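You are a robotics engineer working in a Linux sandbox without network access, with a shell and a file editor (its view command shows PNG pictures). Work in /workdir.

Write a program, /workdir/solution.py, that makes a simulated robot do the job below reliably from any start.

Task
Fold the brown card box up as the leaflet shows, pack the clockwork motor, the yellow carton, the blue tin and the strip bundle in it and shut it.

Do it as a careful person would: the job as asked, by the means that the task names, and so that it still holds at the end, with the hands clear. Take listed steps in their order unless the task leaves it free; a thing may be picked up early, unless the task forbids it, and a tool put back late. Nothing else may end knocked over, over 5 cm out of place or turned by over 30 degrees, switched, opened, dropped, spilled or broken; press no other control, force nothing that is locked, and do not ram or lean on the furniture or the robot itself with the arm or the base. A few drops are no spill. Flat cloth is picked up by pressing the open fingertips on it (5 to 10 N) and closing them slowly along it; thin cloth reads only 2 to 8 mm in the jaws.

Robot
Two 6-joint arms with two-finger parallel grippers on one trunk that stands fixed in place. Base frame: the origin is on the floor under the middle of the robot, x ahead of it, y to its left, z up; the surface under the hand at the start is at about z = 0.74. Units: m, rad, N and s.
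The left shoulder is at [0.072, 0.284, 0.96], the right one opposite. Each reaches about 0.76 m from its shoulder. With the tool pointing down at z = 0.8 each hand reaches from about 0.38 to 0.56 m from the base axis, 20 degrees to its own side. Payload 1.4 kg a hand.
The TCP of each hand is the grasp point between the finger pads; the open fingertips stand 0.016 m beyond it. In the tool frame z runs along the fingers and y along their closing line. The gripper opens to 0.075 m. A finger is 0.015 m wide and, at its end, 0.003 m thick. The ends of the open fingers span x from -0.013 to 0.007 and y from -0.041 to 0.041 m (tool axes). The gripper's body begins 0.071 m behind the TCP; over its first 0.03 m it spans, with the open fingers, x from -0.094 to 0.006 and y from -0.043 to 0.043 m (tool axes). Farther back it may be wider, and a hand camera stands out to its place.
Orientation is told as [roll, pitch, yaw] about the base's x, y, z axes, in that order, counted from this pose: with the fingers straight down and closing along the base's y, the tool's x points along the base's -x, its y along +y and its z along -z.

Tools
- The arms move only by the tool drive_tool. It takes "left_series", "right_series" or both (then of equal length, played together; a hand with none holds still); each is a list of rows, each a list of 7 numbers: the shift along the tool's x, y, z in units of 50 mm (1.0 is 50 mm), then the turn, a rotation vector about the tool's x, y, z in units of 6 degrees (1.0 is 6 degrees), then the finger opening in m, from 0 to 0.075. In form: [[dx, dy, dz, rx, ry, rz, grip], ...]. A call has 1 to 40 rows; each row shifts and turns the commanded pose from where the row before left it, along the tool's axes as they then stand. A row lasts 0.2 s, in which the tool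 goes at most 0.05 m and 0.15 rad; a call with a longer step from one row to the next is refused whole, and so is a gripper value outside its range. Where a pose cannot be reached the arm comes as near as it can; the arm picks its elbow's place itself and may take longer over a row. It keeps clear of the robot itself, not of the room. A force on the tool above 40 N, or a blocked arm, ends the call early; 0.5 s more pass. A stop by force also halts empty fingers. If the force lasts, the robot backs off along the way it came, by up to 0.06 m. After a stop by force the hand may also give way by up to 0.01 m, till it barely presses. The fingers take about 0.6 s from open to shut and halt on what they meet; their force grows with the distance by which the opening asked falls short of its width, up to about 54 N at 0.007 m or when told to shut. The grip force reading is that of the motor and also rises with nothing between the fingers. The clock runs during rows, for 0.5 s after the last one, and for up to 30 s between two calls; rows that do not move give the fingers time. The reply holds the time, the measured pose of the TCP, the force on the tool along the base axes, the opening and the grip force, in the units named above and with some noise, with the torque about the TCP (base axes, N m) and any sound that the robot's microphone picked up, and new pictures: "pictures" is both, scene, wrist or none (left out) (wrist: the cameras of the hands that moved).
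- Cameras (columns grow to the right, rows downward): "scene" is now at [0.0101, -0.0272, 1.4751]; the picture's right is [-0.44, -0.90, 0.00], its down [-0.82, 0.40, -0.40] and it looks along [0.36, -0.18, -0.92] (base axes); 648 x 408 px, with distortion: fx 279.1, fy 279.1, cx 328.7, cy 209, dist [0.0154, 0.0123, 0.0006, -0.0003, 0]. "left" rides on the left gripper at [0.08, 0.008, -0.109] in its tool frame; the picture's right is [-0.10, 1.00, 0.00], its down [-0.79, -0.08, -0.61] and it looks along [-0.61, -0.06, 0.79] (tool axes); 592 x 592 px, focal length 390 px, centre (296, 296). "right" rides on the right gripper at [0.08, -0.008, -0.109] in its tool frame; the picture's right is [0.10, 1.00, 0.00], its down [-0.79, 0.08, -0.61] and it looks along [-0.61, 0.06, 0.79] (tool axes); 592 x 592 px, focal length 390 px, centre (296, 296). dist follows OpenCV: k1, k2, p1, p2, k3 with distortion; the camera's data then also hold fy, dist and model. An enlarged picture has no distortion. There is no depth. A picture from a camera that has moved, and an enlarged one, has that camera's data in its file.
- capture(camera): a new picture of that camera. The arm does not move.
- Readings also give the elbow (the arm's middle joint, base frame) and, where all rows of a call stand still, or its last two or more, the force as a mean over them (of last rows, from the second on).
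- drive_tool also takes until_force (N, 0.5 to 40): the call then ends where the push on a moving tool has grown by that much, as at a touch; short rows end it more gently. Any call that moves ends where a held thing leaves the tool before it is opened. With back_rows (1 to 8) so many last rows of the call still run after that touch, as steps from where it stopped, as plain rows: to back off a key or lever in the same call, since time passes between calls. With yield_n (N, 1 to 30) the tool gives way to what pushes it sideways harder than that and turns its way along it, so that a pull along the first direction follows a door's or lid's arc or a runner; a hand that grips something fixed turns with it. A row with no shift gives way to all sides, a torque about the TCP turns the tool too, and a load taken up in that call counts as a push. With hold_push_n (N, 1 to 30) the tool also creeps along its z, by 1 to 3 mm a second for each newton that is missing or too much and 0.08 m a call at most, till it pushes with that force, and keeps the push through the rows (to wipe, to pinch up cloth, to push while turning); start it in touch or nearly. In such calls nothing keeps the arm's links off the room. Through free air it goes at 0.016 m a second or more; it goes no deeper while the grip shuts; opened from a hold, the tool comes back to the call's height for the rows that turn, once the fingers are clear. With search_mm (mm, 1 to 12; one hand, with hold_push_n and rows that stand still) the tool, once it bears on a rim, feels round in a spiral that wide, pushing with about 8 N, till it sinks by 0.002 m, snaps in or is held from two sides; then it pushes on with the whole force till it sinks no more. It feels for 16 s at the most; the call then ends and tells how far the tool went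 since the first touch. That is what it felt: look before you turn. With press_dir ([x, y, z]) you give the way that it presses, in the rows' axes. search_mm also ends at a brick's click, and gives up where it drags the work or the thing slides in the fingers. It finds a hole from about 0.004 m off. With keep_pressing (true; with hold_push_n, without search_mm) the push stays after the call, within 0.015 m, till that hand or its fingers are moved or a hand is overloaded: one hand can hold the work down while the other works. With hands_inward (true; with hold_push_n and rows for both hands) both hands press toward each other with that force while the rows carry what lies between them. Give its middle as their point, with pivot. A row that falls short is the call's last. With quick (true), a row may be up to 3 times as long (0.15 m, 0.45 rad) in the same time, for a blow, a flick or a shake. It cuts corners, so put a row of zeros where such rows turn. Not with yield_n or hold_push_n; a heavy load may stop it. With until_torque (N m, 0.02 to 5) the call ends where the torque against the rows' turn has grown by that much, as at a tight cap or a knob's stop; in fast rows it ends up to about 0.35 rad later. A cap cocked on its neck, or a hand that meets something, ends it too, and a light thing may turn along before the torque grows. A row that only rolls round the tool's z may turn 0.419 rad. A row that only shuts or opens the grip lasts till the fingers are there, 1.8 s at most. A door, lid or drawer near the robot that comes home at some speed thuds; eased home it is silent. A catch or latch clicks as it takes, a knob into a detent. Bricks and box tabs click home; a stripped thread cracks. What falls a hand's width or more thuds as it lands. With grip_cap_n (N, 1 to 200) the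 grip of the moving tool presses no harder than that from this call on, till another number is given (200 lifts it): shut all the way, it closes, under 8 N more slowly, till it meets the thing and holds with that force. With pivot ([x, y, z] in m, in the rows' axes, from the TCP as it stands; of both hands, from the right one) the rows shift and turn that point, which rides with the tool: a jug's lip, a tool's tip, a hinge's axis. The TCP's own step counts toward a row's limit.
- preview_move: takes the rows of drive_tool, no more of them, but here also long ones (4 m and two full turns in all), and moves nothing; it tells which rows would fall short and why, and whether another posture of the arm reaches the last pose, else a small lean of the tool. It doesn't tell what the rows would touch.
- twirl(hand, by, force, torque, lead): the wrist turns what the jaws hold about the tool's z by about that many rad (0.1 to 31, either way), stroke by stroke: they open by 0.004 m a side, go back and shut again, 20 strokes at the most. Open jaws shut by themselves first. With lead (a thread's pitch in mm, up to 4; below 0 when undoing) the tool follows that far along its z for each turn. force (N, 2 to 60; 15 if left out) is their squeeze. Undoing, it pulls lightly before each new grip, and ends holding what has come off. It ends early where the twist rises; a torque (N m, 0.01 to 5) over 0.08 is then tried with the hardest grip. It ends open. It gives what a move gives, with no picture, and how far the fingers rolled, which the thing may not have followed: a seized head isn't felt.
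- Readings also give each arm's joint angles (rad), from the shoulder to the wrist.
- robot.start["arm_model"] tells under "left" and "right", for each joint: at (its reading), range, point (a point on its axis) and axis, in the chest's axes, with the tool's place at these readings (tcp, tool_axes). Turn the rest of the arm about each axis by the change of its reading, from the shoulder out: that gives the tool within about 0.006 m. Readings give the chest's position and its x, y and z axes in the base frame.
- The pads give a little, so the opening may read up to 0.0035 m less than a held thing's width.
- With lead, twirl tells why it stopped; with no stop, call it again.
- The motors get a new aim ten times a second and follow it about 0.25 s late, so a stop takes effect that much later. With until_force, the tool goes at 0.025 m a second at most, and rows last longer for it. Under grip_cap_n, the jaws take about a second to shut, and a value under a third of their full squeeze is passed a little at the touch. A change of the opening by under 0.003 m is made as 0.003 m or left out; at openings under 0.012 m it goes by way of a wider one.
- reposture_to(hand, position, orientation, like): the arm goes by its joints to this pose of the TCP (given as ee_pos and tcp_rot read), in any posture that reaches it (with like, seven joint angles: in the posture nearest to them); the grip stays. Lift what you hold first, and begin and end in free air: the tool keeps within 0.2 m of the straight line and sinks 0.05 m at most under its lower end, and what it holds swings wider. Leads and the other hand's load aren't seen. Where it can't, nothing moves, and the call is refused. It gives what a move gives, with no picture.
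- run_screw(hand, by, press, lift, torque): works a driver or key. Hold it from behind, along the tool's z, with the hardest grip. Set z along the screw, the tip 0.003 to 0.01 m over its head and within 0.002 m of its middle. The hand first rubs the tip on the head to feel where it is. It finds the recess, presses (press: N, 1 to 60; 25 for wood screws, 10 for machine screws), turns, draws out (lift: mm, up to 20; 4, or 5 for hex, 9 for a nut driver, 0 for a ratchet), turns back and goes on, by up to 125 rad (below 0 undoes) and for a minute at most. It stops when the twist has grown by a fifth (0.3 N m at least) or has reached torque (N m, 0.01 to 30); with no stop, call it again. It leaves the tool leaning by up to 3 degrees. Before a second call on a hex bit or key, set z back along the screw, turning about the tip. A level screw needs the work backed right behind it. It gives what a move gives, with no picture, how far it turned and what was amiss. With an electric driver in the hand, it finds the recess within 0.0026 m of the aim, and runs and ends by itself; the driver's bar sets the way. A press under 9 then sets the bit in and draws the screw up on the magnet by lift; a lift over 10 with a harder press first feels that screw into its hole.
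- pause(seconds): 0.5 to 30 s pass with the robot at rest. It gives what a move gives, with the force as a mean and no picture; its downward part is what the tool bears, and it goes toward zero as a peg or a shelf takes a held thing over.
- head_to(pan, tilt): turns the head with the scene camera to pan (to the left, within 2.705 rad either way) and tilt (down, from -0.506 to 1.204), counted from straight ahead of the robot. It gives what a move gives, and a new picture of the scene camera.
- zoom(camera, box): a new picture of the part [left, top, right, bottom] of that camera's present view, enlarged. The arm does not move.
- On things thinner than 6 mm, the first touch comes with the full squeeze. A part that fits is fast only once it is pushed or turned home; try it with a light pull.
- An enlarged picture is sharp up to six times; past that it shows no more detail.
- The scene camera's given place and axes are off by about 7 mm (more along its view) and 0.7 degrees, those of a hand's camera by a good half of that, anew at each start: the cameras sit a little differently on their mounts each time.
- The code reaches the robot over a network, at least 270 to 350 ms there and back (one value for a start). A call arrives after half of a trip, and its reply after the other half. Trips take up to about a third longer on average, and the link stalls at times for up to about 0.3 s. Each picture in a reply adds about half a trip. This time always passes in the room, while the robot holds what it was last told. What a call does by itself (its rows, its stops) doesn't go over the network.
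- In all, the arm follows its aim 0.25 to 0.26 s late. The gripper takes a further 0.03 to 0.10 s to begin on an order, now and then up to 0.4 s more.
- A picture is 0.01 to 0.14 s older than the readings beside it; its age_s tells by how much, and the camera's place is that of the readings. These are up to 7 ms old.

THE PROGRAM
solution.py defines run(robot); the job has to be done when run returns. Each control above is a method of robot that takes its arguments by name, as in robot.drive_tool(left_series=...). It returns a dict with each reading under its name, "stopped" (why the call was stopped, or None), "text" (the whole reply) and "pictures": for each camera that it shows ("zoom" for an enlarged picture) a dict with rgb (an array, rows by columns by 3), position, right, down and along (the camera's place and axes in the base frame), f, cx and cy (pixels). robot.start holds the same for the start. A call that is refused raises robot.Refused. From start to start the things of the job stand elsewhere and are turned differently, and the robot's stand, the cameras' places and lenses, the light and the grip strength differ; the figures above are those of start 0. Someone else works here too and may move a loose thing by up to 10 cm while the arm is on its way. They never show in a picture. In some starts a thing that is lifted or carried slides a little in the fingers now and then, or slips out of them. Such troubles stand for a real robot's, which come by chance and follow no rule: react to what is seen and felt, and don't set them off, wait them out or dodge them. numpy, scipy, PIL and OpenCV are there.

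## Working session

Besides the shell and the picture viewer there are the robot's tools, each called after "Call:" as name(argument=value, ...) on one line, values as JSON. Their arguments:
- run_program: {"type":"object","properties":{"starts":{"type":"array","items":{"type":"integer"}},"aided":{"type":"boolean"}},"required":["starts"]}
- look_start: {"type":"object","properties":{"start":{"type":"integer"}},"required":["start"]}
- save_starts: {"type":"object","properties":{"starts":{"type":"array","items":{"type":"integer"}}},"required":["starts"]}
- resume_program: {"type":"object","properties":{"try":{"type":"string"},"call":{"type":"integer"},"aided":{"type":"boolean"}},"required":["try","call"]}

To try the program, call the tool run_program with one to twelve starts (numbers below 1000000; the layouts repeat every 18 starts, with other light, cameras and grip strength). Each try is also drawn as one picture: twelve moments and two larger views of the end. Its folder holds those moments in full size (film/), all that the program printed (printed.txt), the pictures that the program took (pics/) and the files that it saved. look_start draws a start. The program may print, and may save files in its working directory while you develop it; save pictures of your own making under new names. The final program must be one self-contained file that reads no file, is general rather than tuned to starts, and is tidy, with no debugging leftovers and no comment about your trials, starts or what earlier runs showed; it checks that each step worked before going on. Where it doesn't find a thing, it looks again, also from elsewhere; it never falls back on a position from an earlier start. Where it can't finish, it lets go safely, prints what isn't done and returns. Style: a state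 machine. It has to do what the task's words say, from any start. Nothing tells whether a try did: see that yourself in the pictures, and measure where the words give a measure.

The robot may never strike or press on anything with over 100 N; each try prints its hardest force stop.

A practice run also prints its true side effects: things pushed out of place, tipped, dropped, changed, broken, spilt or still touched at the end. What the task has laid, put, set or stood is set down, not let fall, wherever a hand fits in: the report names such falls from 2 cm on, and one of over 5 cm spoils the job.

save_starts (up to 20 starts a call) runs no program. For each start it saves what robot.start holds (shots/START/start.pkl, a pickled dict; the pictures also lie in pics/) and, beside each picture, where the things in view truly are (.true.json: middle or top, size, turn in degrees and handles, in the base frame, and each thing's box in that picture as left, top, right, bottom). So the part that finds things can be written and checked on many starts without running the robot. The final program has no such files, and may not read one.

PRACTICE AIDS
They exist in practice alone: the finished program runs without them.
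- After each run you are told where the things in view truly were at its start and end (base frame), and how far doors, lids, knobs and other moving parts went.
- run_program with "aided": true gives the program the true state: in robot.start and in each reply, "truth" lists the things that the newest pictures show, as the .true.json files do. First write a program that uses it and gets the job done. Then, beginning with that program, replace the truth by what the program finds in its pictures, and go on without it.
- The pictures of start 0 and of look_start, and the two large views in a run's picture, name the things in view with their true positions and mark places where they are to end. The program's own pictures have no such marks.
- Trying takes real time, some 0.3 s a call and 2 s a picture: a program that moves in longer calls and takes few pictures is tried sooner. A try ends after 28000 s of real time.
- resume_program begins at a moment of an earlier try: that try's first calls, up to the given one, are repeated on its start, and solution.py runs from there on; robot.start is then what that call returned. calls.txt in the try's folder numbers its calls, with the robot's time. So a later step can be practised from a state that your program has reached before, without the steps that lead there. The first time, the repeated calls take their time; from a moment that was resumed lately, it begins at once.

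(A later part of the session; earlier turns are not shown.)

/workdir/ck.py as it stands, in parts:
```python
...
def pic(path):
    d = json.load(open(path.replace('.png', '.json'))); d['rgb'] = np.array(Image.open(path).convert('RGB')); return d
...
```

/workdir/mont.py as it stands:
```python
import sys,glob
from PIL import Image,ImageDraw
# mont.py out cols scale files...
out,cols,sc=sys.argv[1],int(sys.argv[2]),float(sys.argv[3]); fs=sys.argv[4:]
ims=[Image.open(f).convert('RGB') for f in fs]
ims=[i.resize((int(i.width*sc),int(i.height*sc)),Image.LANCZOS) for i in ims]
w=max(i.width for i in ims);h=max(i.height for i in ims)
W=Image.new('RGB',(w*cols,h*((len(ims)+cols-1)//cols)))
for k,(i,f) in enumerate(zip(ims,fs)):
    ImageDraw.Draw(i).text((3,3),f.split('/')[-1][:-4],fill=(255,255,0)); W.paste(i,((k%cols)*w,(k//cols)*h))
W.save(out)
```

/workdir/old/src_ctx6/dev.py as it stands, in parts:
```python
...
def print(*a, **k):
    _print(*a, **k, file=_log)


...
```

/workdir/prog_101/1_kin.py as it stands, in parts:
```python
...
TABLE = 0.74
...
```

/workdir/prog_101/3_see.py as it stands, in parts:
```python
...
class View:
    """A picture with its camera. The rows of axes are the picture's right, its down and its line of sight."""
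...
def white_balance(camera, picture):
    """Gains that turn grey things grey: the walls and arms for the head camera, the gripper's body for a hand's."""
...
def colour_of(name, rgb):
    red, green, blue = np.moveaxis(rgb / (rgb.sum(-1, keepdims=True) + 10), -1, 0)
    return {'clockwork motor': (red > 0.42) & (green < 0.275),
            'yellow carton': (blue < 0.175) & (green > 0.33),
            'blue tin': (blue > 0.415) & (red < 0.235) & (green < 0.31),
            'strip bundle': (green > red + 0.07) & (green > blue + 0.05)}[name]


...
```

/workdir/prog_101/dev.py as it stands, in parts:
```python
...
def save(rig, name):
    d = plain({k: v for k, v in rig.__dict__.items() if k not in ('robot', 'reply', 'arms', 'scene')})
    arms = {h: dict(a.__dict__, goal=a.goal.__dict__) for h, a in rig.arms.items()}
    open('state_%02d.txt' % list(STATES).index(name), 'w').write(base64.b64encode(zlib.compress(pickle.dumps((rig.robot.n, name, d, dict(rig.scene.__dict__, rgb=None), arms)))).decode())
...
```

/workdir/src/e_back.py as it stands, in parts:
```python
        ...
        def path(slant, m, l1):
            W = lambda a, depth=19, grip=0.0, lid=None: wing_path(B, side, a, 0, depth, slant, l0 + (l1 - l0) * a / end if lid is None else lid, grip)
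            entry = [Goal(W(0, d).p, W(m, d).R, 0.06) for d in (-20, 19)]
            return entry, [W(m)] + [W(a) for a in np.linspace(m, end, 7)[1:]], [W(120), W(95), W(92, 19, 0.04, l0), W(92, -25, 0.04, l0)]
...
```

View /tmp/m.png

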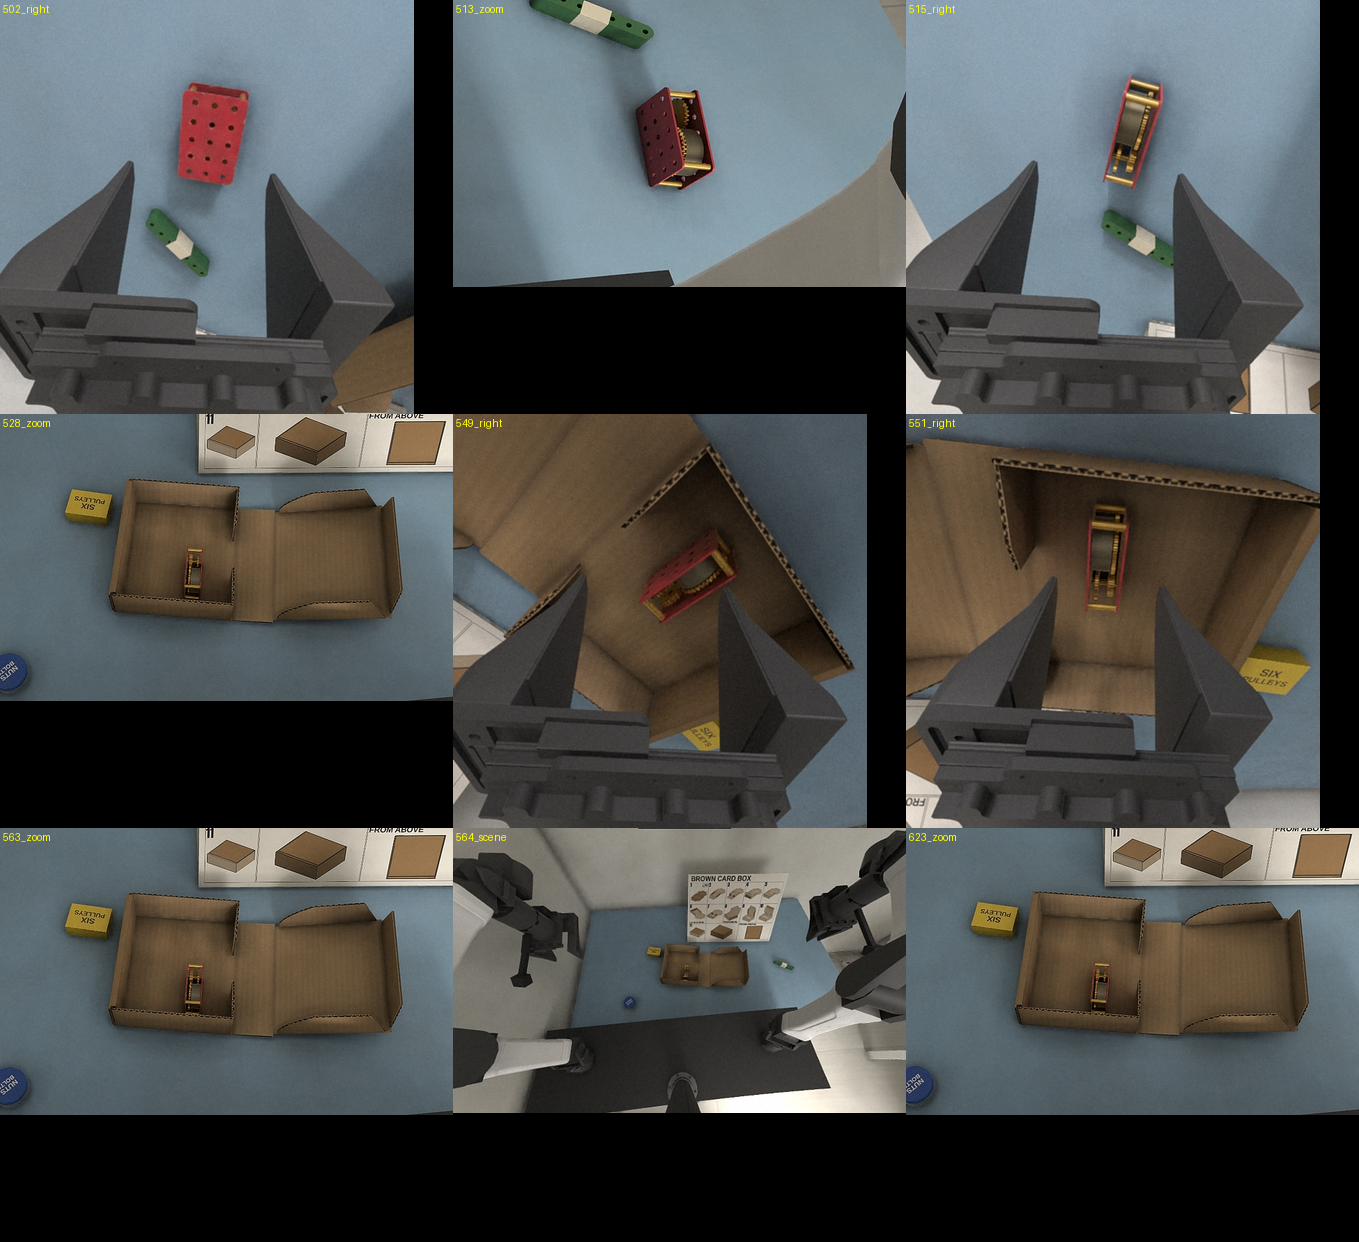

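```bash
cd /workdir && cat ck.py mk.sh st.sh; cat prog/dev.py; sed -n '/^class Rig/,/^def /p' prog/5_arm.py
```

```text
"""load a checkpoint offline: from ck import *; rig = ckpt('066_start2', 4)"""
import glob, os, sys
os.makedirs('/tmp/ck', exist_ok=True)
src = ''.join(open(f).read() for f in sorted(glob.glob('/workdir/prog/[1-8]_*.py')))
exec(src)
import pickle, zlib, base64
np.set_printoptions(precision=3, suppress=True, linewidth=200)
def unplain(v):
    if isinstance(v, tuple) and len(v) == 3 and isinstance(v[0], str) and v[0] == 'Thing': return Thing(v[2], *v[1])
    if isinstance(v, tuple) and len(v) == 3 and isinstance(v[0], str) and v[0] == 'Box': return Box(*v[1], v[2])
    if isinstance(v, dict): return {k: unplain(x) for k, x in v.items()}
    return v
def ckpt(run, state):
    R = '/workdir/runs/' + run
    n, name, d, sc, arms = pickle.loads(zlib.decompress(base64.b64decode(open(R + '/state_%02d.txt' % state).read())))
    rig = object.__new__(Rig); rig.__dict__.update(unplain(d), arms={}, scene=object.__new__(View)); rig.scene.__dict__.update(sc)
    rig.begun = Counter(); rig.things = {k: t if isinstance(t, Thing) else Thing(SIZES[k], *t.pose) for k, t in rig.things.items()}
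    for h, a in arms.items():
        rig.arms[h] = object.__new__(Arm); rig.arms[h].__dict__.update(a, goal=Goal(**a['goal']))
    return rig
import json
from PIL import Image
def pic(path):
    d = json.load(open(path.replace('.png', '.json'))); d['rgb'] = np.array(Image.open(path).convert('RGB')); return d
def sight_at(rig, run, n):
    R = '/workdir/runs/' + run
    view = View(pic('%s/pics/%03d_zoom.png' % (R, n)), rig.gain['scene']).moved(rig.scene_change)
    return Sight(view, Rig.hidden(rig, view), rig.leaflet)
def pic_of(run, call):
    R = '/workdir/runs/' + run
    calls = [int(l.split()[0]) for l in open(R + '/calls.txt') if l.split()[-1] == 'zoom' or ' zoom' in l]
    files = sorted(glob.glob(R + '/pics/*_zoom.png'), key=lambda f: int(os.path.basename(f).split('_')[0]))
    return files[calls.index(call) - (len(calls) - len(files))]
def sight_at(rig, run, call):
    view = View(pic(pic_of(run, call)), rig.gain['scene']).moved(rig.scene_change)
    return Sight(view, Rig.hidden(rig, view), rig.leaflet)
def state_call(run, state):
    return int(re.search(r'^== %d .* call (\d+)' % state, open('/workdir/runs/%s/log.txt' % run).read(), re.M)[1])
#!/bin/bash
# mk.sh final | mk.sh UNTIL [RUNNO_start STATE_NO]
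cd /workdir; cat prog/[1-8]_*.py > solution.py
if [ "$1" != final ]; then cat prog/dev.py >> solution.py; [ -f extra.py ] && cat extra.py >> solution.py; echo "UNTIL = $1" >> solution.py
if [ -n "$2" ]; then R=$(ls -d runs/$2*); echo "STATE = '$(cat $R/state_$(printf %02d $3).txt)'" >> solution.py; echo "$(basename $R) $(grep "^== $3 " $R/log.txt)"; else echo "STATE = None" >> solution.py; fi; fi
python3 -m py_compile solution.py
#!/bin/bash
# st.sh RUN_startS STATE [head]
R=$(ls -d /workdir/runs/$1 /workdir/runs/$1_* 2>/dev/null | head -1); awk -v s="$2" '/^== /{p=($2==s)} p' $R/log.txt | sed -E 's/ d\[[^]]*\]//; s/-0([] ])/0\1/g; s/^ +//' | cut -c1-170 | head -${3:-40}


# ================================================================ dev hooks
import pickle, time, zlib, base64, sys, traceback, os
_log = open('log.txt', 'w', buffering=1)
np.set_printoptions(precision=1, suppress=True, linewidth=200)
def log(*a): print(*a, file=_log)
NAMES = {'left side': 'far', 'right side': 'near', 'left front ear': 'far front ear', 'right front ear': 'near front ear', 'front wall': 'front', 'wall top': 'top', 'inner wall': 'inner',
         'left back ear': 'far back ear', 'right back ear': 'near back ear', 'back wall': 'back', 'lid': 'lid', 'left lid wing': 'far wing', 'right lid wing': 'near wing', 'lid flap': 'flap'}
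SHORT = {'far': 'FS', 'near': 'NS', 'far front ear': 'FFE', 'near front ear': 'NFE', 'front': 'FW', 'top': 'WT', 'inner': 'IW', 'far back ear': 'FBE', 'near back ear': 'NBE', 'back': 'BW', 'lid': 'LID', 'far wing': 'FWG', 'near wing': 'NWG', 'flap': 'FL'}
f0 = lambda v: ' '.join('%.0f' % x for x in v)
class Counted:
    def __init__(s, robot, n=0): s._r, s.n, s.start, s.Refused = robot, n, robot.start, robot.Refused; s.truth = robot.start.get('truth', []); s.t = 0
    def __getattr__(s, name):
        def f(**k):
            s.n += 1; r = getattr(s._r, name)(**k)
            s.truth = r.get('truth', s.truth); s.t = r.get('t', s.t)
            return r
        return f
def truth(rig):
    T = {t['name']: t for t in rig.robot.truth}
    if 'brown card box' not in T: return None
    b = T['brown card box']; pose = np.array([*b['centre'][:2], b['yaw'] % 360])
    B = Box(*pose); g = getattr(rig, 'gauge', None)
    if g is not None:
        a, c = g; B = Box(*(c[:2] + turn(Z, c[2] - a[2])[:2, :2] @ (pose[:2] - a[:2])), pose[2] + c[2] - a[2])
    B.seen = {v: T['brown card box ' + k]['now'] for k, v in NAMES.items() if 'brown card box ' + k in T}; B.tilt = b['tilt']; B.raw = pose
    return B
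def tline(rig, only=None):
    T = truth(rig)
    if T is None or rig.box is None: return ''
    last = rig.__dict__.setdefault('last', {}); out = []
    for k in SHORT:
        if k in T.seen and (abs(T.seen[k] - last.get(k, 0)) > 1.5 if only is None else k in only): out.append('%s%.0f' % (SHORT[k], T.seen[k])); last[k] = T.seen[k]
    return '| %s %.0f%s %s' % (f0(rig.box.local(T.origin)[:2]), (T.pose[2] - rig.box.pose[2] + 180) % 360 - 180, '/%.0f' % T.tilt if T.tilt else '', ' '.join(out))
_move = Rig.move
def move(self, tracks, *a, **k):
    who = sys._getframe(1).f_code.co_name
    try: _move(self, tracks, *a, **k)
    finally:
        B = self.box or AHEAD; out = []
        for h in tracks:
            A = self.arms[h]
            out.append('%s[%s]e[%s]F[%s]%s' % (h[0], f0(B.local(A.p)), f0((A.p - A.goal.p) @ B.R * 1000), f0(A.force @ B.R), 'o%.1f' % (A.opening * 1000) if A.opening > 0.0005 else ''))
        log('    ~' if who == 'travel' else '    .', self.robot.n, *out, tline(self))
        for A in self.arms.values():
            if np.linalg.norm(self.reply.get(A.hand + '_ft_force', 0)) > 29: log('  ft', A.hand, self.reply[A.hand + '_ft_force'])
            if np.linalg.norm(A.force + self.reply.get(A.hand + '_ft_force', -A.force)) > 14: log('  !ODD', A.hand, A.force, self.reply[A.hand + '_ft_force'])
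        for line in self.reply['text'].split('\n'):
            if line.strip() and not line.startswith(('t:', 'left_', 'right_', 'chest', 'head pan', 'left joints allow', 'right joints allow', 'stops so far', 'truth')): log('  #', line[:170])
Rig.move = move
_settle = Rig.settle
def settle(self, hand):
    A = self.arms[hand]; e0 = A.p - A.goal.p; _settle(self, hand); e = (A.p - A.goal.p) * 1000
    log('  !sync' if np.abs(np.r_[e, e0 * 1000]).max() > 7 else '    s', hand[0], f0(e0 * 1000), '->', f0(e))
Rig.settle = settle
_drive = Rig.drive
def drive(self, rows, options):
    stop = _drive(self, rows, options)
    if stop and 'left the tool' in stop: log('    stop', list(rows), stop[:60])
    return stop
Rig.drive = drive
_choose = choose
_room = room; WHY = None
def room(rig, hand, goals, other=None, avoid=NOTHING, handled=NOTHING, load=0.0):
    v = _room(rig, hand, goals, other, avoid, handled, load)
    if WHY is not None:
        arm = rig.arms[hand]
        for k, g in enumerate(goals):
            told, (lies, play) = arm.joints_for(g), ik(hand, g.p, g.R); lim = np.minimum(told - Q_LOW, Q_HIGH - told); T, L = capsules(hand, told, g.grip), capsules(hand, lies, g.grip)
            (b, r), (w, z) = beads(L[2:-4]), beads(L[2:], 9)
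            d = {'J%d' % (lim.argmin() + 1): .15 * lim.min(), 'play': .15 * play, 'bend': .15 * (told[2] - FORE_BEND - .15), 'body': min(body_clearance(T), body_clearance(L)), 'low': (b[:, 2] - r).min() - TABLE - .005,
                 'wall': rig.wall + .02 - (b[:, 1] + r).max(), 'leaf': (leaflet_distance(rig, w) - z).min(), 'avoid': (cKDTree(avoid).query(w, distance_upper_bound=.09)[0] - z).min(), 'arm': 1 if other is None else clearance(np.vstack([T, L]), other) - .01}
            n = min(d, key=d.get); WHY.append((d[n], '%s%s@%d' % (hand[0], n, k)))
    return v
def choose(room_of, *ranges, **k):
    global WHY
    t = time.process_time(); r = _choose(room_of, *ranges, **k); WHY = []; m = room_of(*r); who = sys._getframe(1).f_code.co_name + (':' + min(WHY)[1] if WHY and m < 0.004 else ''); WHY = None
    if m < 0.004 or who not in ('travel', 'looking_at'): log('  ' + ('!' if m < 0.002 else ' ') + 'choose', who, r, '%.0f' % (m * 1000), '%.1fs' % (time.process_time() - t))
    return r
_look = look
def look(rig, *groups):
    t = time.process_time(); a = _look(rig, *groups); names = [n for g in groups for n in g]
    log('  look', rig.robot.n, np.round(rig.box.pose * [1000, 1000, 1]), ' '.join('%s%.0f' % (SHORT[n], a[n]) for n in names), 'm%.0f' % (100 * MIS[0]), tline(rig, names))
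    return a
MIS = [0]; _misfit = Sight.misfit
def misfit(self, box): MIS[0] = _misfit(self, box); return MIS[0]
Sight.misfit = misfit
_cu = check_unmoved
def check_unmoved(rig):
    try: _cu(rig)
    finally:
        if MIS[0] > 0.05: log('  !unmoved m%.0f' % (100 * MIS[0]))
_cal = calibrate
def calibrate(rig, box, shots):
    B = _cal(rig, box, shots); rig.gauge = None; T = truth(rig)
    if T: rig.gauge = (T.raw, B.pose)
    if len(shots) > 1: log('  cal', ''.join((s[0] or 'h')[0] for s in shots), T and (B.pose - T.raw) * [1000, 1000, 1], [(np.degrees(a.offset).round(1), (a.mount[:3] * 1000).round(1)) for a in rig.arms.values()])
    return B
_td = Rig.touch_down
def touch_down(self, hand, goal):
    _td(self, hand, goal); log('    bias', hand, round(self.arms[hand].bias[2] * 1000, 1))
Rig.touch_down = touch_down
_pp = plan_packing; PLACE = []
def true_thing(rig, name):
    T = {t['name']: t for t in rig.robot.truth}.get(name)
    return T and Box(*T['centre'][:2], T['yaw'])
def plan_packing(rig, hand, name, thing):
    t = time.process_time(); hold, put = _pp(rig, hand, name, thing)
    av = np.vstack([raised_card(rig.box), thing_points({o: p for o, p in rig.things.items() if o != name})])
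    m = [room(rig, hand, [g, above(g, .08)], avoid=av) * 1000 for g in (widened(grasp_of(thing, *hold)), put)]
    g = grasp_of(Thing(thing.size, 0, 0, 0), *hold); M = put.R @ g.R.T; place = Thing(thing.size, *(put.p - M @ g.p)[:2], np.degrees(np.arctan2(M[1, 0], M[0, 0])))
    PLACE[:] = [place]
    log('  ' + ('!' if min(m) < 2 or not in_tray(rig, place) else ' ') + 'pack', hand, np.round(thing.pose * [1000, 1000, 1]), hold, 'to', f0(rig.box.local(place.origin)[:2]), round(place.pose[2] - rig.box.pose[2]) % 180,
        'spare %.0f/%.0f' % (tray_room(rig.box.local(place.rim())), min([99] + [t.distance(place.rim()).min() for o, t in rig.things.items() if o != name])), 'room', f0(m), '%.1fs' % (time.process_time() - t))
    return hold, put
_mt = measure_thing; RIG = []
def measure_thing(view, name, sizes, plausible, box):
    r = _mt(view, name, sizes, plausible, box); T = RIG and true_thing(RIG[0], name)
    if r: log('    seen', 'head' if view.position[2] > 1.3 else 'hand', name.split()[1], f0(box.local(r[0].origin)[:2]), round(r[0].pose[2] - box.pose[2]) % 180, 's%.2f' % r[1] + ' !EDGE' * (r[0].size != SIZES[name]),
              *(['err', f0((r[0].origin - T.origin)[:2] * 1000), round((r[0].pose[2] - T.pose[2] + 90) % 180 - 90)] if T else []))
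    return r
def plain(v):
    if isinstance(v, Thing): return ('Thing', v.pose, v.size)
    if isinstance(v, Box): return ('Box', v.pose, v.angles)
    if isinstance(v, dict): return {k: plain(x) for k, x in v.items()}
    return v
def unplain(v):
    if isinstance(v, tuple) and len(v) == 3 and isinstance(v[0], str) and v[0] == 'Thing': return Thing(v[2], *v[1])
    if isinstance(v, tuple) and len(v) == 3 and isinstance(v[0], str) and v[0] == 'Box': return Box(*v[1], v[2])
    if isinstance(v, dict): return {k: unplain(x) for k, x in v.items()}
    return v
def save(rig, name):
    d = plain({k: v for k, v in rig.__dict__.items() if k not in ('robot', 'reply', 'arms', 'scene')})
    arms = {h: dict(a.__dict__, goal=a.goal.__dict__) for h, a in rig.arms.items()}
    open('state_%02d.txt' % list(STATES).index(name), 'w').write(base64.b64encode(zlib.compress(pickle.dumps((rig.robot.n, name, d, dict(rig.scene.__dict__, rgb=None), arms)))).decode())
def load(robot, text):
    n, name, d, sc, arms = pickle.loads(zlib.decompress(base64.b64decode(text)))
    rig = object.__new__(Rig); rig.misfit = 0; rig.__dict__.update(unplain(d), robot=Counted(robot, n), reply=robot.start, arms={}, scene=object.__new__(View)); rig.scene.__dict__.update(sc)
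    rig.begun = Counter(); rig.things = {k: t if isinstance(t, Thing) else Thing(SIZES[k], *t.pose) for k, t in rig.things.items()}
    for h, a in arms.items():
        rig.arms[h] = object.__new__(Arm); rig.arms[h].__dict__.update(a, goal=Goal(**a['goal']))
    return rig, name
class Stop(Exception): pass
SEEN = set()
def hooked(i, name, st):
    def reached(rig, tries):
        RIG[:] = [rig]
        if name not in SEEN:
            SEEN.add(name); save(rig, name); log('== %d %s call %d t%.0f' % (i, name, rig.robot.n, rig.robot.t))
            if i == 1: log('  room: edge %.3f wall %.2f leaflet' % (rig.edge, rig.wall), rig.leaflet.pose.round(3).tolist(), {k.split()[1]: np.round(v.pose * [1000, 1000, 1]).tolist() for k, v in rig.things.items()})
            if i >= UNTIL: raise Stop()
        return st.reached(rig, tries)
    def act(rig):
        try: st.act(rig)
        except Exception as e: log('  !FAIL', name, str(e)[:200]); raise
    return State(reached, act, st.then)
STATES.update({n: hooked(i, n, s) for i, (n, s) in enumerate(STATES.items())})
def run(robot):
    try: work(*(load(robot, STATE) if STATE else (Rig(Counted(robot)), 'survey'))); log('== end')
    except Stop: pass
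    except Exception: log('  !EXC', *[l for l in traceback.format_exc().split('\n') if l.strip(' ^~')][-7:])
class Rig:
    """Both arms, the cameras, and what is known of the room."""

    def __init__(self, robot):
        self.robot = robot
        self.reply = robot.start
        self.arms = {hand: Arm(hand, robot.start) for hand in HANDS}
        self.gain = {camera: white_balance(camera, picture) for camera, picture in robot.start['pictures'].items()}
        self.scene = View(robot.start['pictures']['scene'], self.gain['scene'])
        self.scene_change = np.zeros(6)
        self.edge, self.wall = table_extent(self.scene)
        self.wall = max(self.wall, 0.36)
        self.box = self.leaflet = None
        self.things = {}
        self.begun = Counter()
        self.clicks = self.misfit = 0

    def rows_needed(self, hand, a, b, pace, spin):
        (p0, R0), (p1, R1) = self.arms[hand].command_for(a), self.arms[hand].command_for(b)
        return max(np.linalg.norm(p1 - p0) / pace, np.linalg.norm(rotvec(R0.T @ R1)) / spin)

    def plan(self, tracks, pace, spin):
        now = {hand: self.arms[hand].goal for hand in tracks}
        rows = {hand: [] for hand in tracks}
        for k in range(max(map(len, tracks.values()))):
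            then = {hand: track[min(k, len(track) - 1)] for hand, track in tracks.items()}
            count = int(max(self.rows_needed(hand, now[hand], then[hand], pace, spin) for hand in tracks)) + 1
            for hand in tracks:
                rows[hand] += [now[hand].toward(then[hand], (i + 1) / count) for i in range(count)]
            now = then
        return rows

    def move(self, tracks, pace=0.035, spin=0.11, rest=0, carrying=False, **options):
        """Plays each hand's list of goals in step with the other's; pace and spin are per row, rest is in rows."""
        rows = {hand: goals + goals[-1:] * rest for hand, goals in self.plan(tracks, pace, spin).items()}
        holds, restarts = {hand: [arm.goal] for hand, arm in self.arms.items()}, 0
        while any(rows.values()):
            stop = self.drive({hand: goals[:40] for hand, goals in rows.items()}, options)
            if stop is None:
                rows = {hand: goals[40:] for hand, goals in rows.items()}
                continue
            row = re.search(r'row (\d+)', stop)
            restarts += 1
            if carrying or 'left the tool' not in stop or row is None or restarts > 4:
                raise Failed('a move was cut short: ' + stop)
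            rows = self.plan(holds | {hand: goals[int(row[1]) - 1:] for hand, goals in rows.items()}, pace, spin)

    def drive(self, rows, options):
        """One call of the arms' tool. Tells why it was cut short, if it was: the hands then aim at where they are."""
        before = {hand: (arm.command, arm.goal) for hand, arm in self.arms.items()}
        series = {hand + '_series': [self.arms[hand].row(goal) for goal in goals] for hand, goals in rows.items()}
        try:
            self.reply = self.robot.drive_tool(**series, **options)
        except self.robot.Refused as refusal:
            for hand, arm in self.arms.items():
                arm.command, arm.goal = before[hand]
            raise Failed(f'a move was refused: {refusal}') from refusal
        self.clicks += sum(line.count('click') for line in self.reply['text'].splitlines() if line.startswith('heard'))
        stop, short = self.reply['stopped'], [hand for hand in rows if f'{hand} hand out of reach' in self.reply['text']]
        for hand, arm in self.arms.items():
            (arm.rebase if stop or hand in short else arm.update)(self.reply)
        return stop or ('out of reach' if short else None)

    def settle(self, hand):
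        """Gives a free arm its command as a whole pose, which clears what stops and long sums of steps have left in it."""
        arm = self.arms[hand]
        p, R = arm.command
        try:
            self.reply = self.robot.reposture_to(hand=hand, position=list(map(float, p - TIP * R[:, 2])),
                                                 orientation=list(map(float, Rot.from_matrix(R @ DOWN).as_euler('xyz'))),
                                                 like=list(self.reply[hand + '_joint angles']))
        except self.robot.Refused:
            arm.rebase(self.reply)
        arm.update(self.reply)

    def touch_down(self, hand, goal):
        """Lowers the fingertips on to the surface that their goal lies on, and learns how far their height is off."""
        arm = self.arms[hand]
        for depth in (-0.002, 0.002, 0.006):
            self.move({hand: [goal.but(shift=-depth * Z, force=-1.5 * Z)]}, pace=0.012, rest=1)
            if arm.force[2] < -8:
                break
        error = np.clip(arm.p[2] - goal.p[2], -0.006, 0.009)
        arm.bias[2] += error
        arm.goal = arm.goal.but(shift=-error * Z)
        arm.update(self.reply)

    def ease_off(self, hand):
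        """Raises fingertips that bear so hard on the table that they stick to it."""
        arm = self.arms[hand]
        for _ in range(4):
            if arm.force[2] > -6.5:
                break
            arm.bias[2] += 0.001
            self.move({hand: [arm.goal]}, rest=1)

    def hand_view(self, hand):
        return View(self.robot.capture(camera=hand)['pictures'][hand], self.gain[hand])

    def aim_head(self, pan, tilt):
        self.scene = View(self.robot.head_to(pan=pan, tilt=tilt)['pictures']['scene'], self.gain['scene'])
        self.scene_change = np.zeros(6)

    def wide_view(self):
        return View(self.robot.capture(camera='scene')['pictures']['scene'], self.gain['scene']).moved(self.scene_change)

    def close_view(self, points, margin=8):
        """The head camera's enlarged picture round some points."""
        pixels = self.scene.moved(self.scene_change).project(np.asarray(points))
        low, high = np.maximum(pixels.min(0) - margin, 0), np.minimum(pixels.max(0) + margin, self.scene.size)
        picture = self.robot.zoom(camera='scene', box=[int(v) for v in (*low, *high)])['pictures']['zoom']
        return View(picture, self.gain['scene']).moved(self.scene_change)

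    def hidden(self, view):
        """Where the arms and the robot's plate stand in a picture of the head camera."""
        plate = np.array([(x, y, 0.89) for x in (0.05, 0.162) for y in (-0.42, 0.42)])
        mask = silhouette(view, plate, 0, view.rgb.shape[:2])
        for arm in self.arms.values():
            middles, radii = beads(capsules(arm.hand, arm.q + arm.offset, arm.opening), 12)
            sizes = (radii + 0.015) * view.focal[0] / np.maximum((middles - view.position) @ view.axes[2], 0.05)
            for pixel, size in zip(np.clip(view.project(middles), -1e4, 1e4), sizes):
                cv2.circle(mask, (int(pixel[0]), int(pixel[1])), int(size), 1, -1)
        return mask > 0


def calibrate(rig, box, shots):
```

```bash
cd /workdir && cat > t_edge.py <<'E'
from ck import *
P='/workdir/runs/101_start126/pics/'
print(sorted(os.listdir(P))[:8])
gain={c: white_balance(c, pic(P+'000_%s.png'%c)) for c in ('scene','left','right')}
tiles=[]
for f,c,(x0,y0,x1,y1) in (('528_zoom','scene',(230,170,330,280)),('513_zoom','scene',(230,100,410,298)),('551_right','right',(190,90,390,310)),('515_right','right',(230,70,430,290))):
    v=View(pic(P+f+'.png'),gain[c]); scale=v.focal[0]/(v.position[2]-TABLE)/1000
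    b=cv2.GaussianBlur(v.rgb,(0,0),0.6+0.4*scale); k=np.ones((2+int(1.5*scale),)*2,np.uint8)
    row=[v.rgb.clip(0,255).astype(np.uint8)]
    for op in (0,1):
        o=np.zeros_like(row[0])
        for n,col in (('clockwork motor',(255,0,0)),('yellow carton',(255,255,0))):
            m=colour_of(n,b).astype(np.uint8)
            if op: m=cv2.morphologyEx(m,cv2.MORPH_OPEN,k)
            o[m>0]=col; print(f,round(scale,2),n,op,round(m[y0:y1,x0:x1].sum()/scale**2))
        row.append(o)
    tiles.append(np.vstack([cv2.resize(r[y0:y1,x0:x1],(250,275),interpolation=cv2.INTER_NEAREST) for r in row]))
Image.fromarray(np.hstack(tiles)).save('/tmp/m.png')
E
python3 t_edge.py
```

```text
['000_left.json', '000_left.png', '000_right.json', '000_right.png', '000_scene.json', '000_scene.png', '006_scene.json', '006_scene.png']
528_zoom 1.12 clockwork motor 0 295
528_zoom 1.12 yellow carton 0 83
528_zoom 1.12 clockwork motor 1 186
528_zoom 1.12 yellow carton 1 14
513_zoom 2.06 clockwork motor 0 1872
513_zoom 2.06 yellow carton 0 55
513_zoom 2.06 clockwork motor 1 1821
513_zoom 2.06 yellow carton 1 37
551_right 1.99 clockwork motor 0 432
551_right 1.99 yellow carton 0 382
551_right 1.99 clockwork motor 1 389
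551_right 1.99 yellow carton 1 294
515_right 1.98 clockwork motor 0 344
515_right 1.98 yellow carton 0 135
515_right 1.98 clockwork motor 1 306
515_right 1.98 yellow carton 1 63
```

View /tmp/m.png

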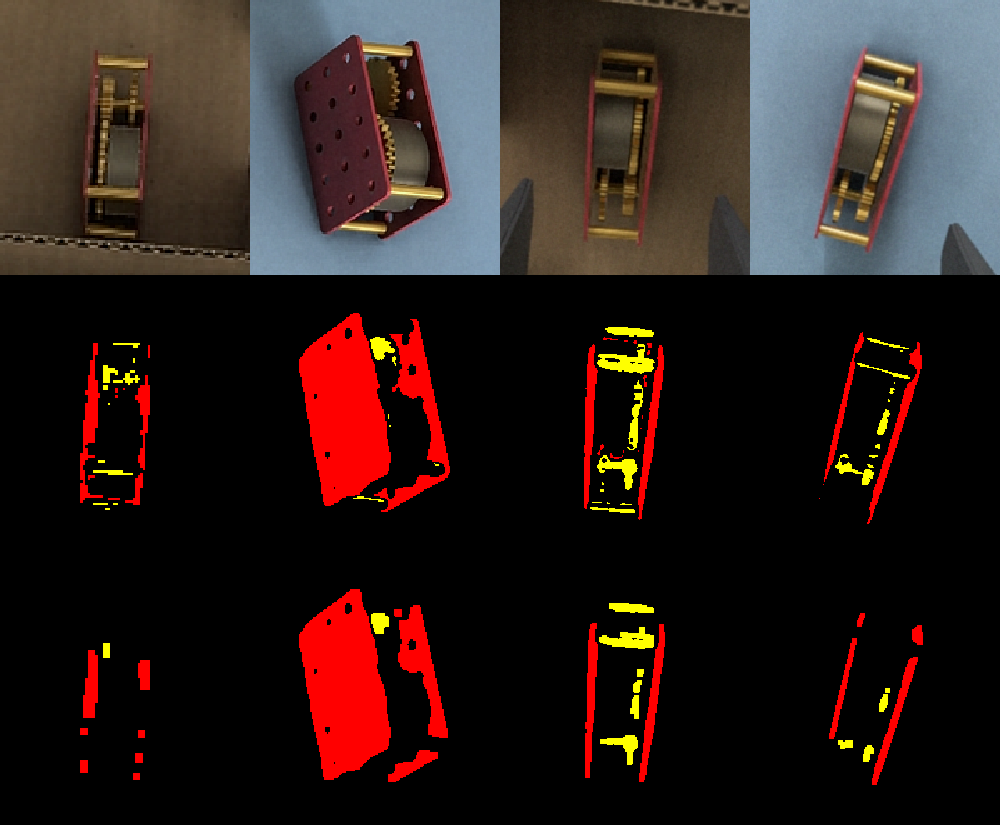

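```bash
cd /workdir && cat > t_patch.py <<'E'
from ck import *
from multiprocessing import Pool
def clusters(v,name,least,thin,gap):
    scale=v.focal[0]/(v.position[2]-TABLE)/1000
    m=colour_of(name,cv2.GaussianBlur(v.rgb,(0,0),0.6+0.4*scale)).astype(np.uint8)
    m=cv2.morphologyEx(m,cv2.MORPH_OPEN,np.ones((2+int(thin*scale),)*2,np.uint8))
    L,c=ndimage.label(cv2.dilate(m,np.ones((int(gap*scale)+1,)*2,np.uint8))); L*=m
    A=np.bincount(L.ravel(),minlength=c+1)[1:]; out=[]
    for l in np.argsort(-A)[:5]:
        px=np.argwhere(L==l+1)[:,::-1]
        if not len(px): continue
        ray=v.ray(px.mean(0)+.5); d=(TABLE+.015-v.position[2])/min(ray[2],-.05); p=v.position+d*ray; k=(1000*d/v.focal[0])**2
        if A[l]*k>least and .15<p[0]<.66 and abs(p[1])<.7: out.append((p[:2].round(2).tolist(),round(A[l]*k),round(cv2.contourArea(cv2.convexHull(px.astype(np.int32)))*k)))
    return out
RULES={'clockwork motor':((269,1.5,36),(130,0.5,36)),'yellow carton':((260,1.5,36),(260,1.5,8))}
def one(R):
    P=R+'/pics/'; gain={c: white_balance(c,pic(P+'000_%s.png'%c)) for c in ('scene','left','right')}
    fs=sorted(glob.glob(P+'*.png'),key=lambda f:int(os.path.basename(f).split('_')[0]))
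    first=[i for i,f in enumerate(fs) if 'scene' in f and int(os.path.basename(f).split('_')[0])>300][0]
    out=[];n=0
    for f in fs[first:]:
        c=f.split('_')[-1][:-4]; v=View(pic(f),gain['scene' if c=='zoom' else c])
        for name,(a,b) in RULES.items():
            o,w=clusters(v,name,*a),clusters(v,name,*b); n+=1
            if len(o)!=len(w) or (o and abs(o[0][2]-w[0][2])>0.08*o[0][2]): out.append('%s %s %s %s -> %s'%(R[-3:],os.path.basename(f)[:-4],name[-6:],o,w))
    return n,out
with Pool(8) as p: res=p.map(one,sorted(glob.glob('runs/101_*')+glob.glob('runs/094_*')))
print(sum(r[0] for r in res), sum(len(r[1]) for r in res))
for r in res: 
    for l in r[1][:7]: print(l)
E
time python3 t_patch.py | cut -c1-170 | head -70
```

```text
1750 33
108 504_left carton [([0.53, 0.11], 842, 2197)] -> [([0.53, 0.11], 635, 632)]
111 538_zoom carton [([0.39, 0.02], 2419, 3865)] -> [([0.39, 0.02], 2385, 2992)]
111 541_zoom carton [([0.39, 0.02], 2491, 4111)] -> [([0.39, 0.02], 2390, 2953)]
111 542_zoom carton [([0.39, 0.02], 2481, 4086)] -> [([0.39, 0.02], 2408, 2974)]
111 543_zoom carton [([0.39, 0.02], 2445, 3815)] -> [([0.39, 0.02], 2397, 2962)]
111 546_zoom carton [([0.39, 0.02], 2472, 4128)] -> [([0.39, 0.02], 2411, 3001)]
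124 562_scene carton [([0.46, 0.0], 2609, 3680)] -> [([0.47, 0.0], 2567, 2850)]
126 515_right  motor [([0.28, -0.55], 314, 1619)] -> [([0.28, -0.55], 351, 1825)]
126 528_zoom  motor [] -> [([0.39, -0.06], 313, 1334)]
126 545_right  motor [([0.38, -0.05], 1578, 3353)] -> [([0.38, -0.05], 1660, 4455)]
126 547_right  motor [([0.38, -0.05], 519, 3639)] -> [([0.38, -0.05], 581, 4544)]
126 547_right carton [([0.52, 0.11], 3269, 3430), ([0.38, -0.05], 303, 1210)] -> [([0.52, 0.11], 3269, 3430)]
126 551_right  motor [([0.39, -0.05], 414, 1876)] -> [([0.39, -0.05], 449, 2056)]
126 551_right carton [([0.53, 0.11], 3035, 3224), ([0.38, -0.04], 296, 1136)] -> [([0.53, 0.11], 3035, 3224)]
132 542_zoom carton [([0.46, 0.01], 3063, 3507)] -> [([0.46, 0.01], 3054, 3125)]
134 531_right  motor [] -> [([0.41, 0.0], 172, 141)]
134 542_zoom carton [([0.4, 0.07], 2378, 3539)] -> [([0.4, 0.07], 2358, 2860)]
134 544_zoom carton [([0.39, 0.07], 2615, 3707)] -> [([0.39, 0.07], 2600, 2949)]
134 545_zoom carton [([0.4, 0.07], 2349, 3521)] -> [([0.4, 0.07], 2334, 2849)]
134 546_zoom carton [([0.4, 0.07], 2345, 3526)] -> [([0.4, 0.07], 2324, 2838)]
134 547_zoom carton [([0.4, 0.07], 2382, 3518)] -> [([0.4, 0.07], 2362, 2847)]
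134 550_zoom carton [([0.4, 0.07], 2318, 3532)] -> [([0.4, 0.07], 2295, 2837)]
135 473_left carton [([0.36, 0.23], 890, 2235)] -> [([0.37, 0.24], 657, 652), ([0.36, 0.19], 265, 339)]
140 472_right  motor [] -> [([0.66, -0.45], 3315, 3868)]
140 587_left carton [([0.47, 0.02], 370, 640)] -> [([0.46, 0.02], 274, 372)]
143 470_zoom  motor [] -> [([0.38, 0.02], 192, 182)]
real	0m31.631s
user	1m0.839s
sys	0m0.598s
```

```bash
cd /workdir && python3 mont.py /tmp/m.png 4 0.5 runs/094_start108/pics/504_left.png runs/101_start135/pics/473_left.png runs/101_start134/pics/531_right.png runs/101_start143/pics/470_zoom.png runs/101_start140/pics/472_right.png runs/101_start126/pics/545_right.png runs/101_start126/pics/547_right.png runs/101_start134/pics/550_zoom.png
```

```text
(no output)
```

View /tmp/m.png

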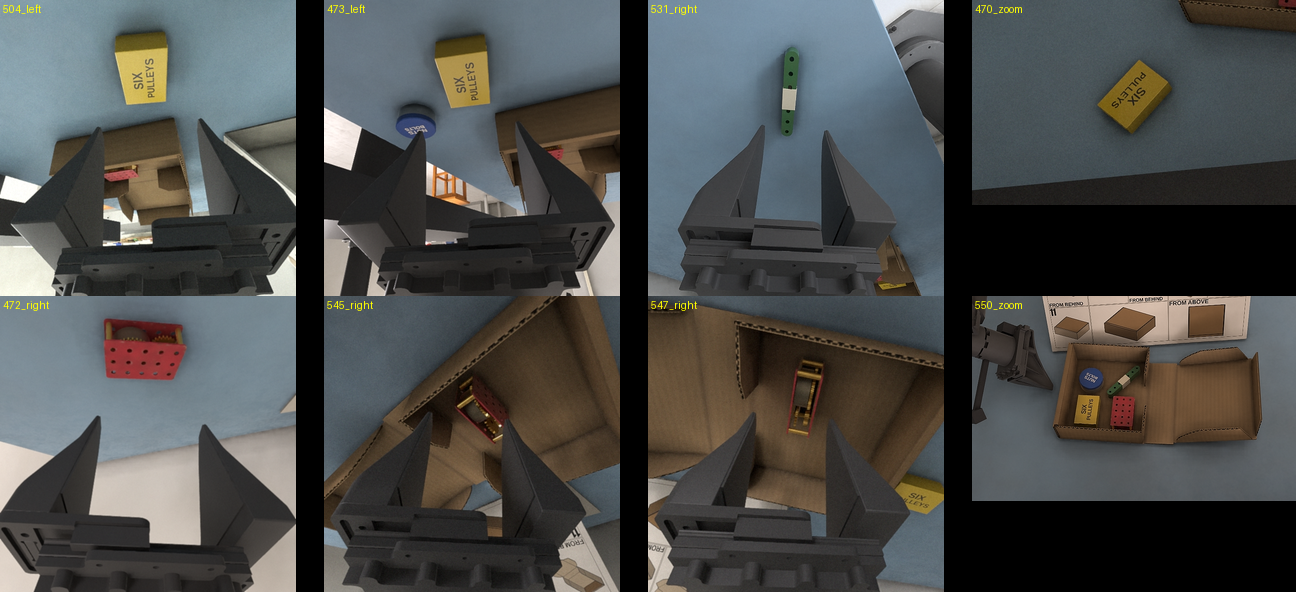

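```bash
cd /workdir && cat > t_yel.py <<'E'
from ck import *
from multiprocessing import Pool
def one(R):
    P=R+'/pics/'; gain={c: white_balance(c,pic(P+'000_%s.png'%c)) for c in ('scene','left','right')}
    fs=sorted(glob.glob(P+'*.png'),key=lambda f:int(os.path.basename(f).split('_')[0]))
    first=[i for i,f in enumerate(fs) if 'scene' in f and int(os.path.basename(f).split('_')[0])>300][0]
    H=np.zeros((2,100,100))
    for f in fs[first:]:
        c=f.split('_')[-1][:-4]; v=View(pic(f),gain['scene' if c=='zoom' else c]); scale=v.focal[0]/(v.position[2]-TABLE)/1000
        b=cv2.GaussianBlur(v.rgb,(0,0),0.6+0.4*scale); r,g,bl=np.moveaxis(b/(b.sum(-1,keepdims=True)+10),-1,0)
        H[int(c in('left','right'))]+=np.histogram2d(g.ravel(),bl.ravel(),100,[[.25,.45],[0,.33]])[0]
    return H
with Pool(8) as p: res=p.map(one,sorted(glob.glob('runs/101_*')+glob.glob('runs/094_*')))
H=np.sum(res,0); ims=[]
for h in H:
    im=cv2.applyColorMap((np.log10(h+1)/6*255).clip(0,255).astype(np.uint8)[::-1],cv2.COLORMAP_TURBO)[...,::-1]
    im=np.ascontiguousarray(cv2.resize(im,(600,500),interpolation=cv2.INTER_NEAREST))
    for b in np.arange(0,.33,.05): x=int(b/.33*600); cv2.line(im,(x,0),(x,500),(255,255,255),1); cv2.putText(im,'b%.2f'%b,(x+2,495),0,.4,(255,255,255))
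    for g in np.arange(.25,.45,.025): y=500-int((g-.25)/.2*500); cv2.line(im,(0,y),(600,y),(255,255,255),1); cv2.putText(im,'g%.3f'%g,(2,y-2),0,.4,(255,255,255))
    ims.append(im)
Image.fromarray(np.hstack(ims)).save('/tmp/m.png')
for R,f,xy in (('094_start108','504_left',(255,130)),('101_start135','473_left',(250,135))):
    P='runs/%s/pics/'%R; v=View(pic(P+f+'.png'),white_balance('left',pic(P+'000_left.png')))
    for dy in (0,30,60):
        c=v.rgb[xy[1]+dy-3:xy[1]+dy+3,xy[0]+dy//6-3:xy[0]+dy//6+3].mean((0,1)); print(c, c/(c.sum()+10))
E
python3 t_yel.py
```

```text
[214.379 187.287 101.892] [0.417 0.365 0.198]
[214.213 186.986  98.192] [0.421 0.367 0.193]
[214.213 185.948  94.406] [0.425 0.369 0.187]
[170.108 149.54   80.585] [0.415 0.365 0.196]
[170.645 150.242  80.926] [0.414 0.365 0.197]
[171.048 150.607  80.955] [0.415 0.365 0.196]
```

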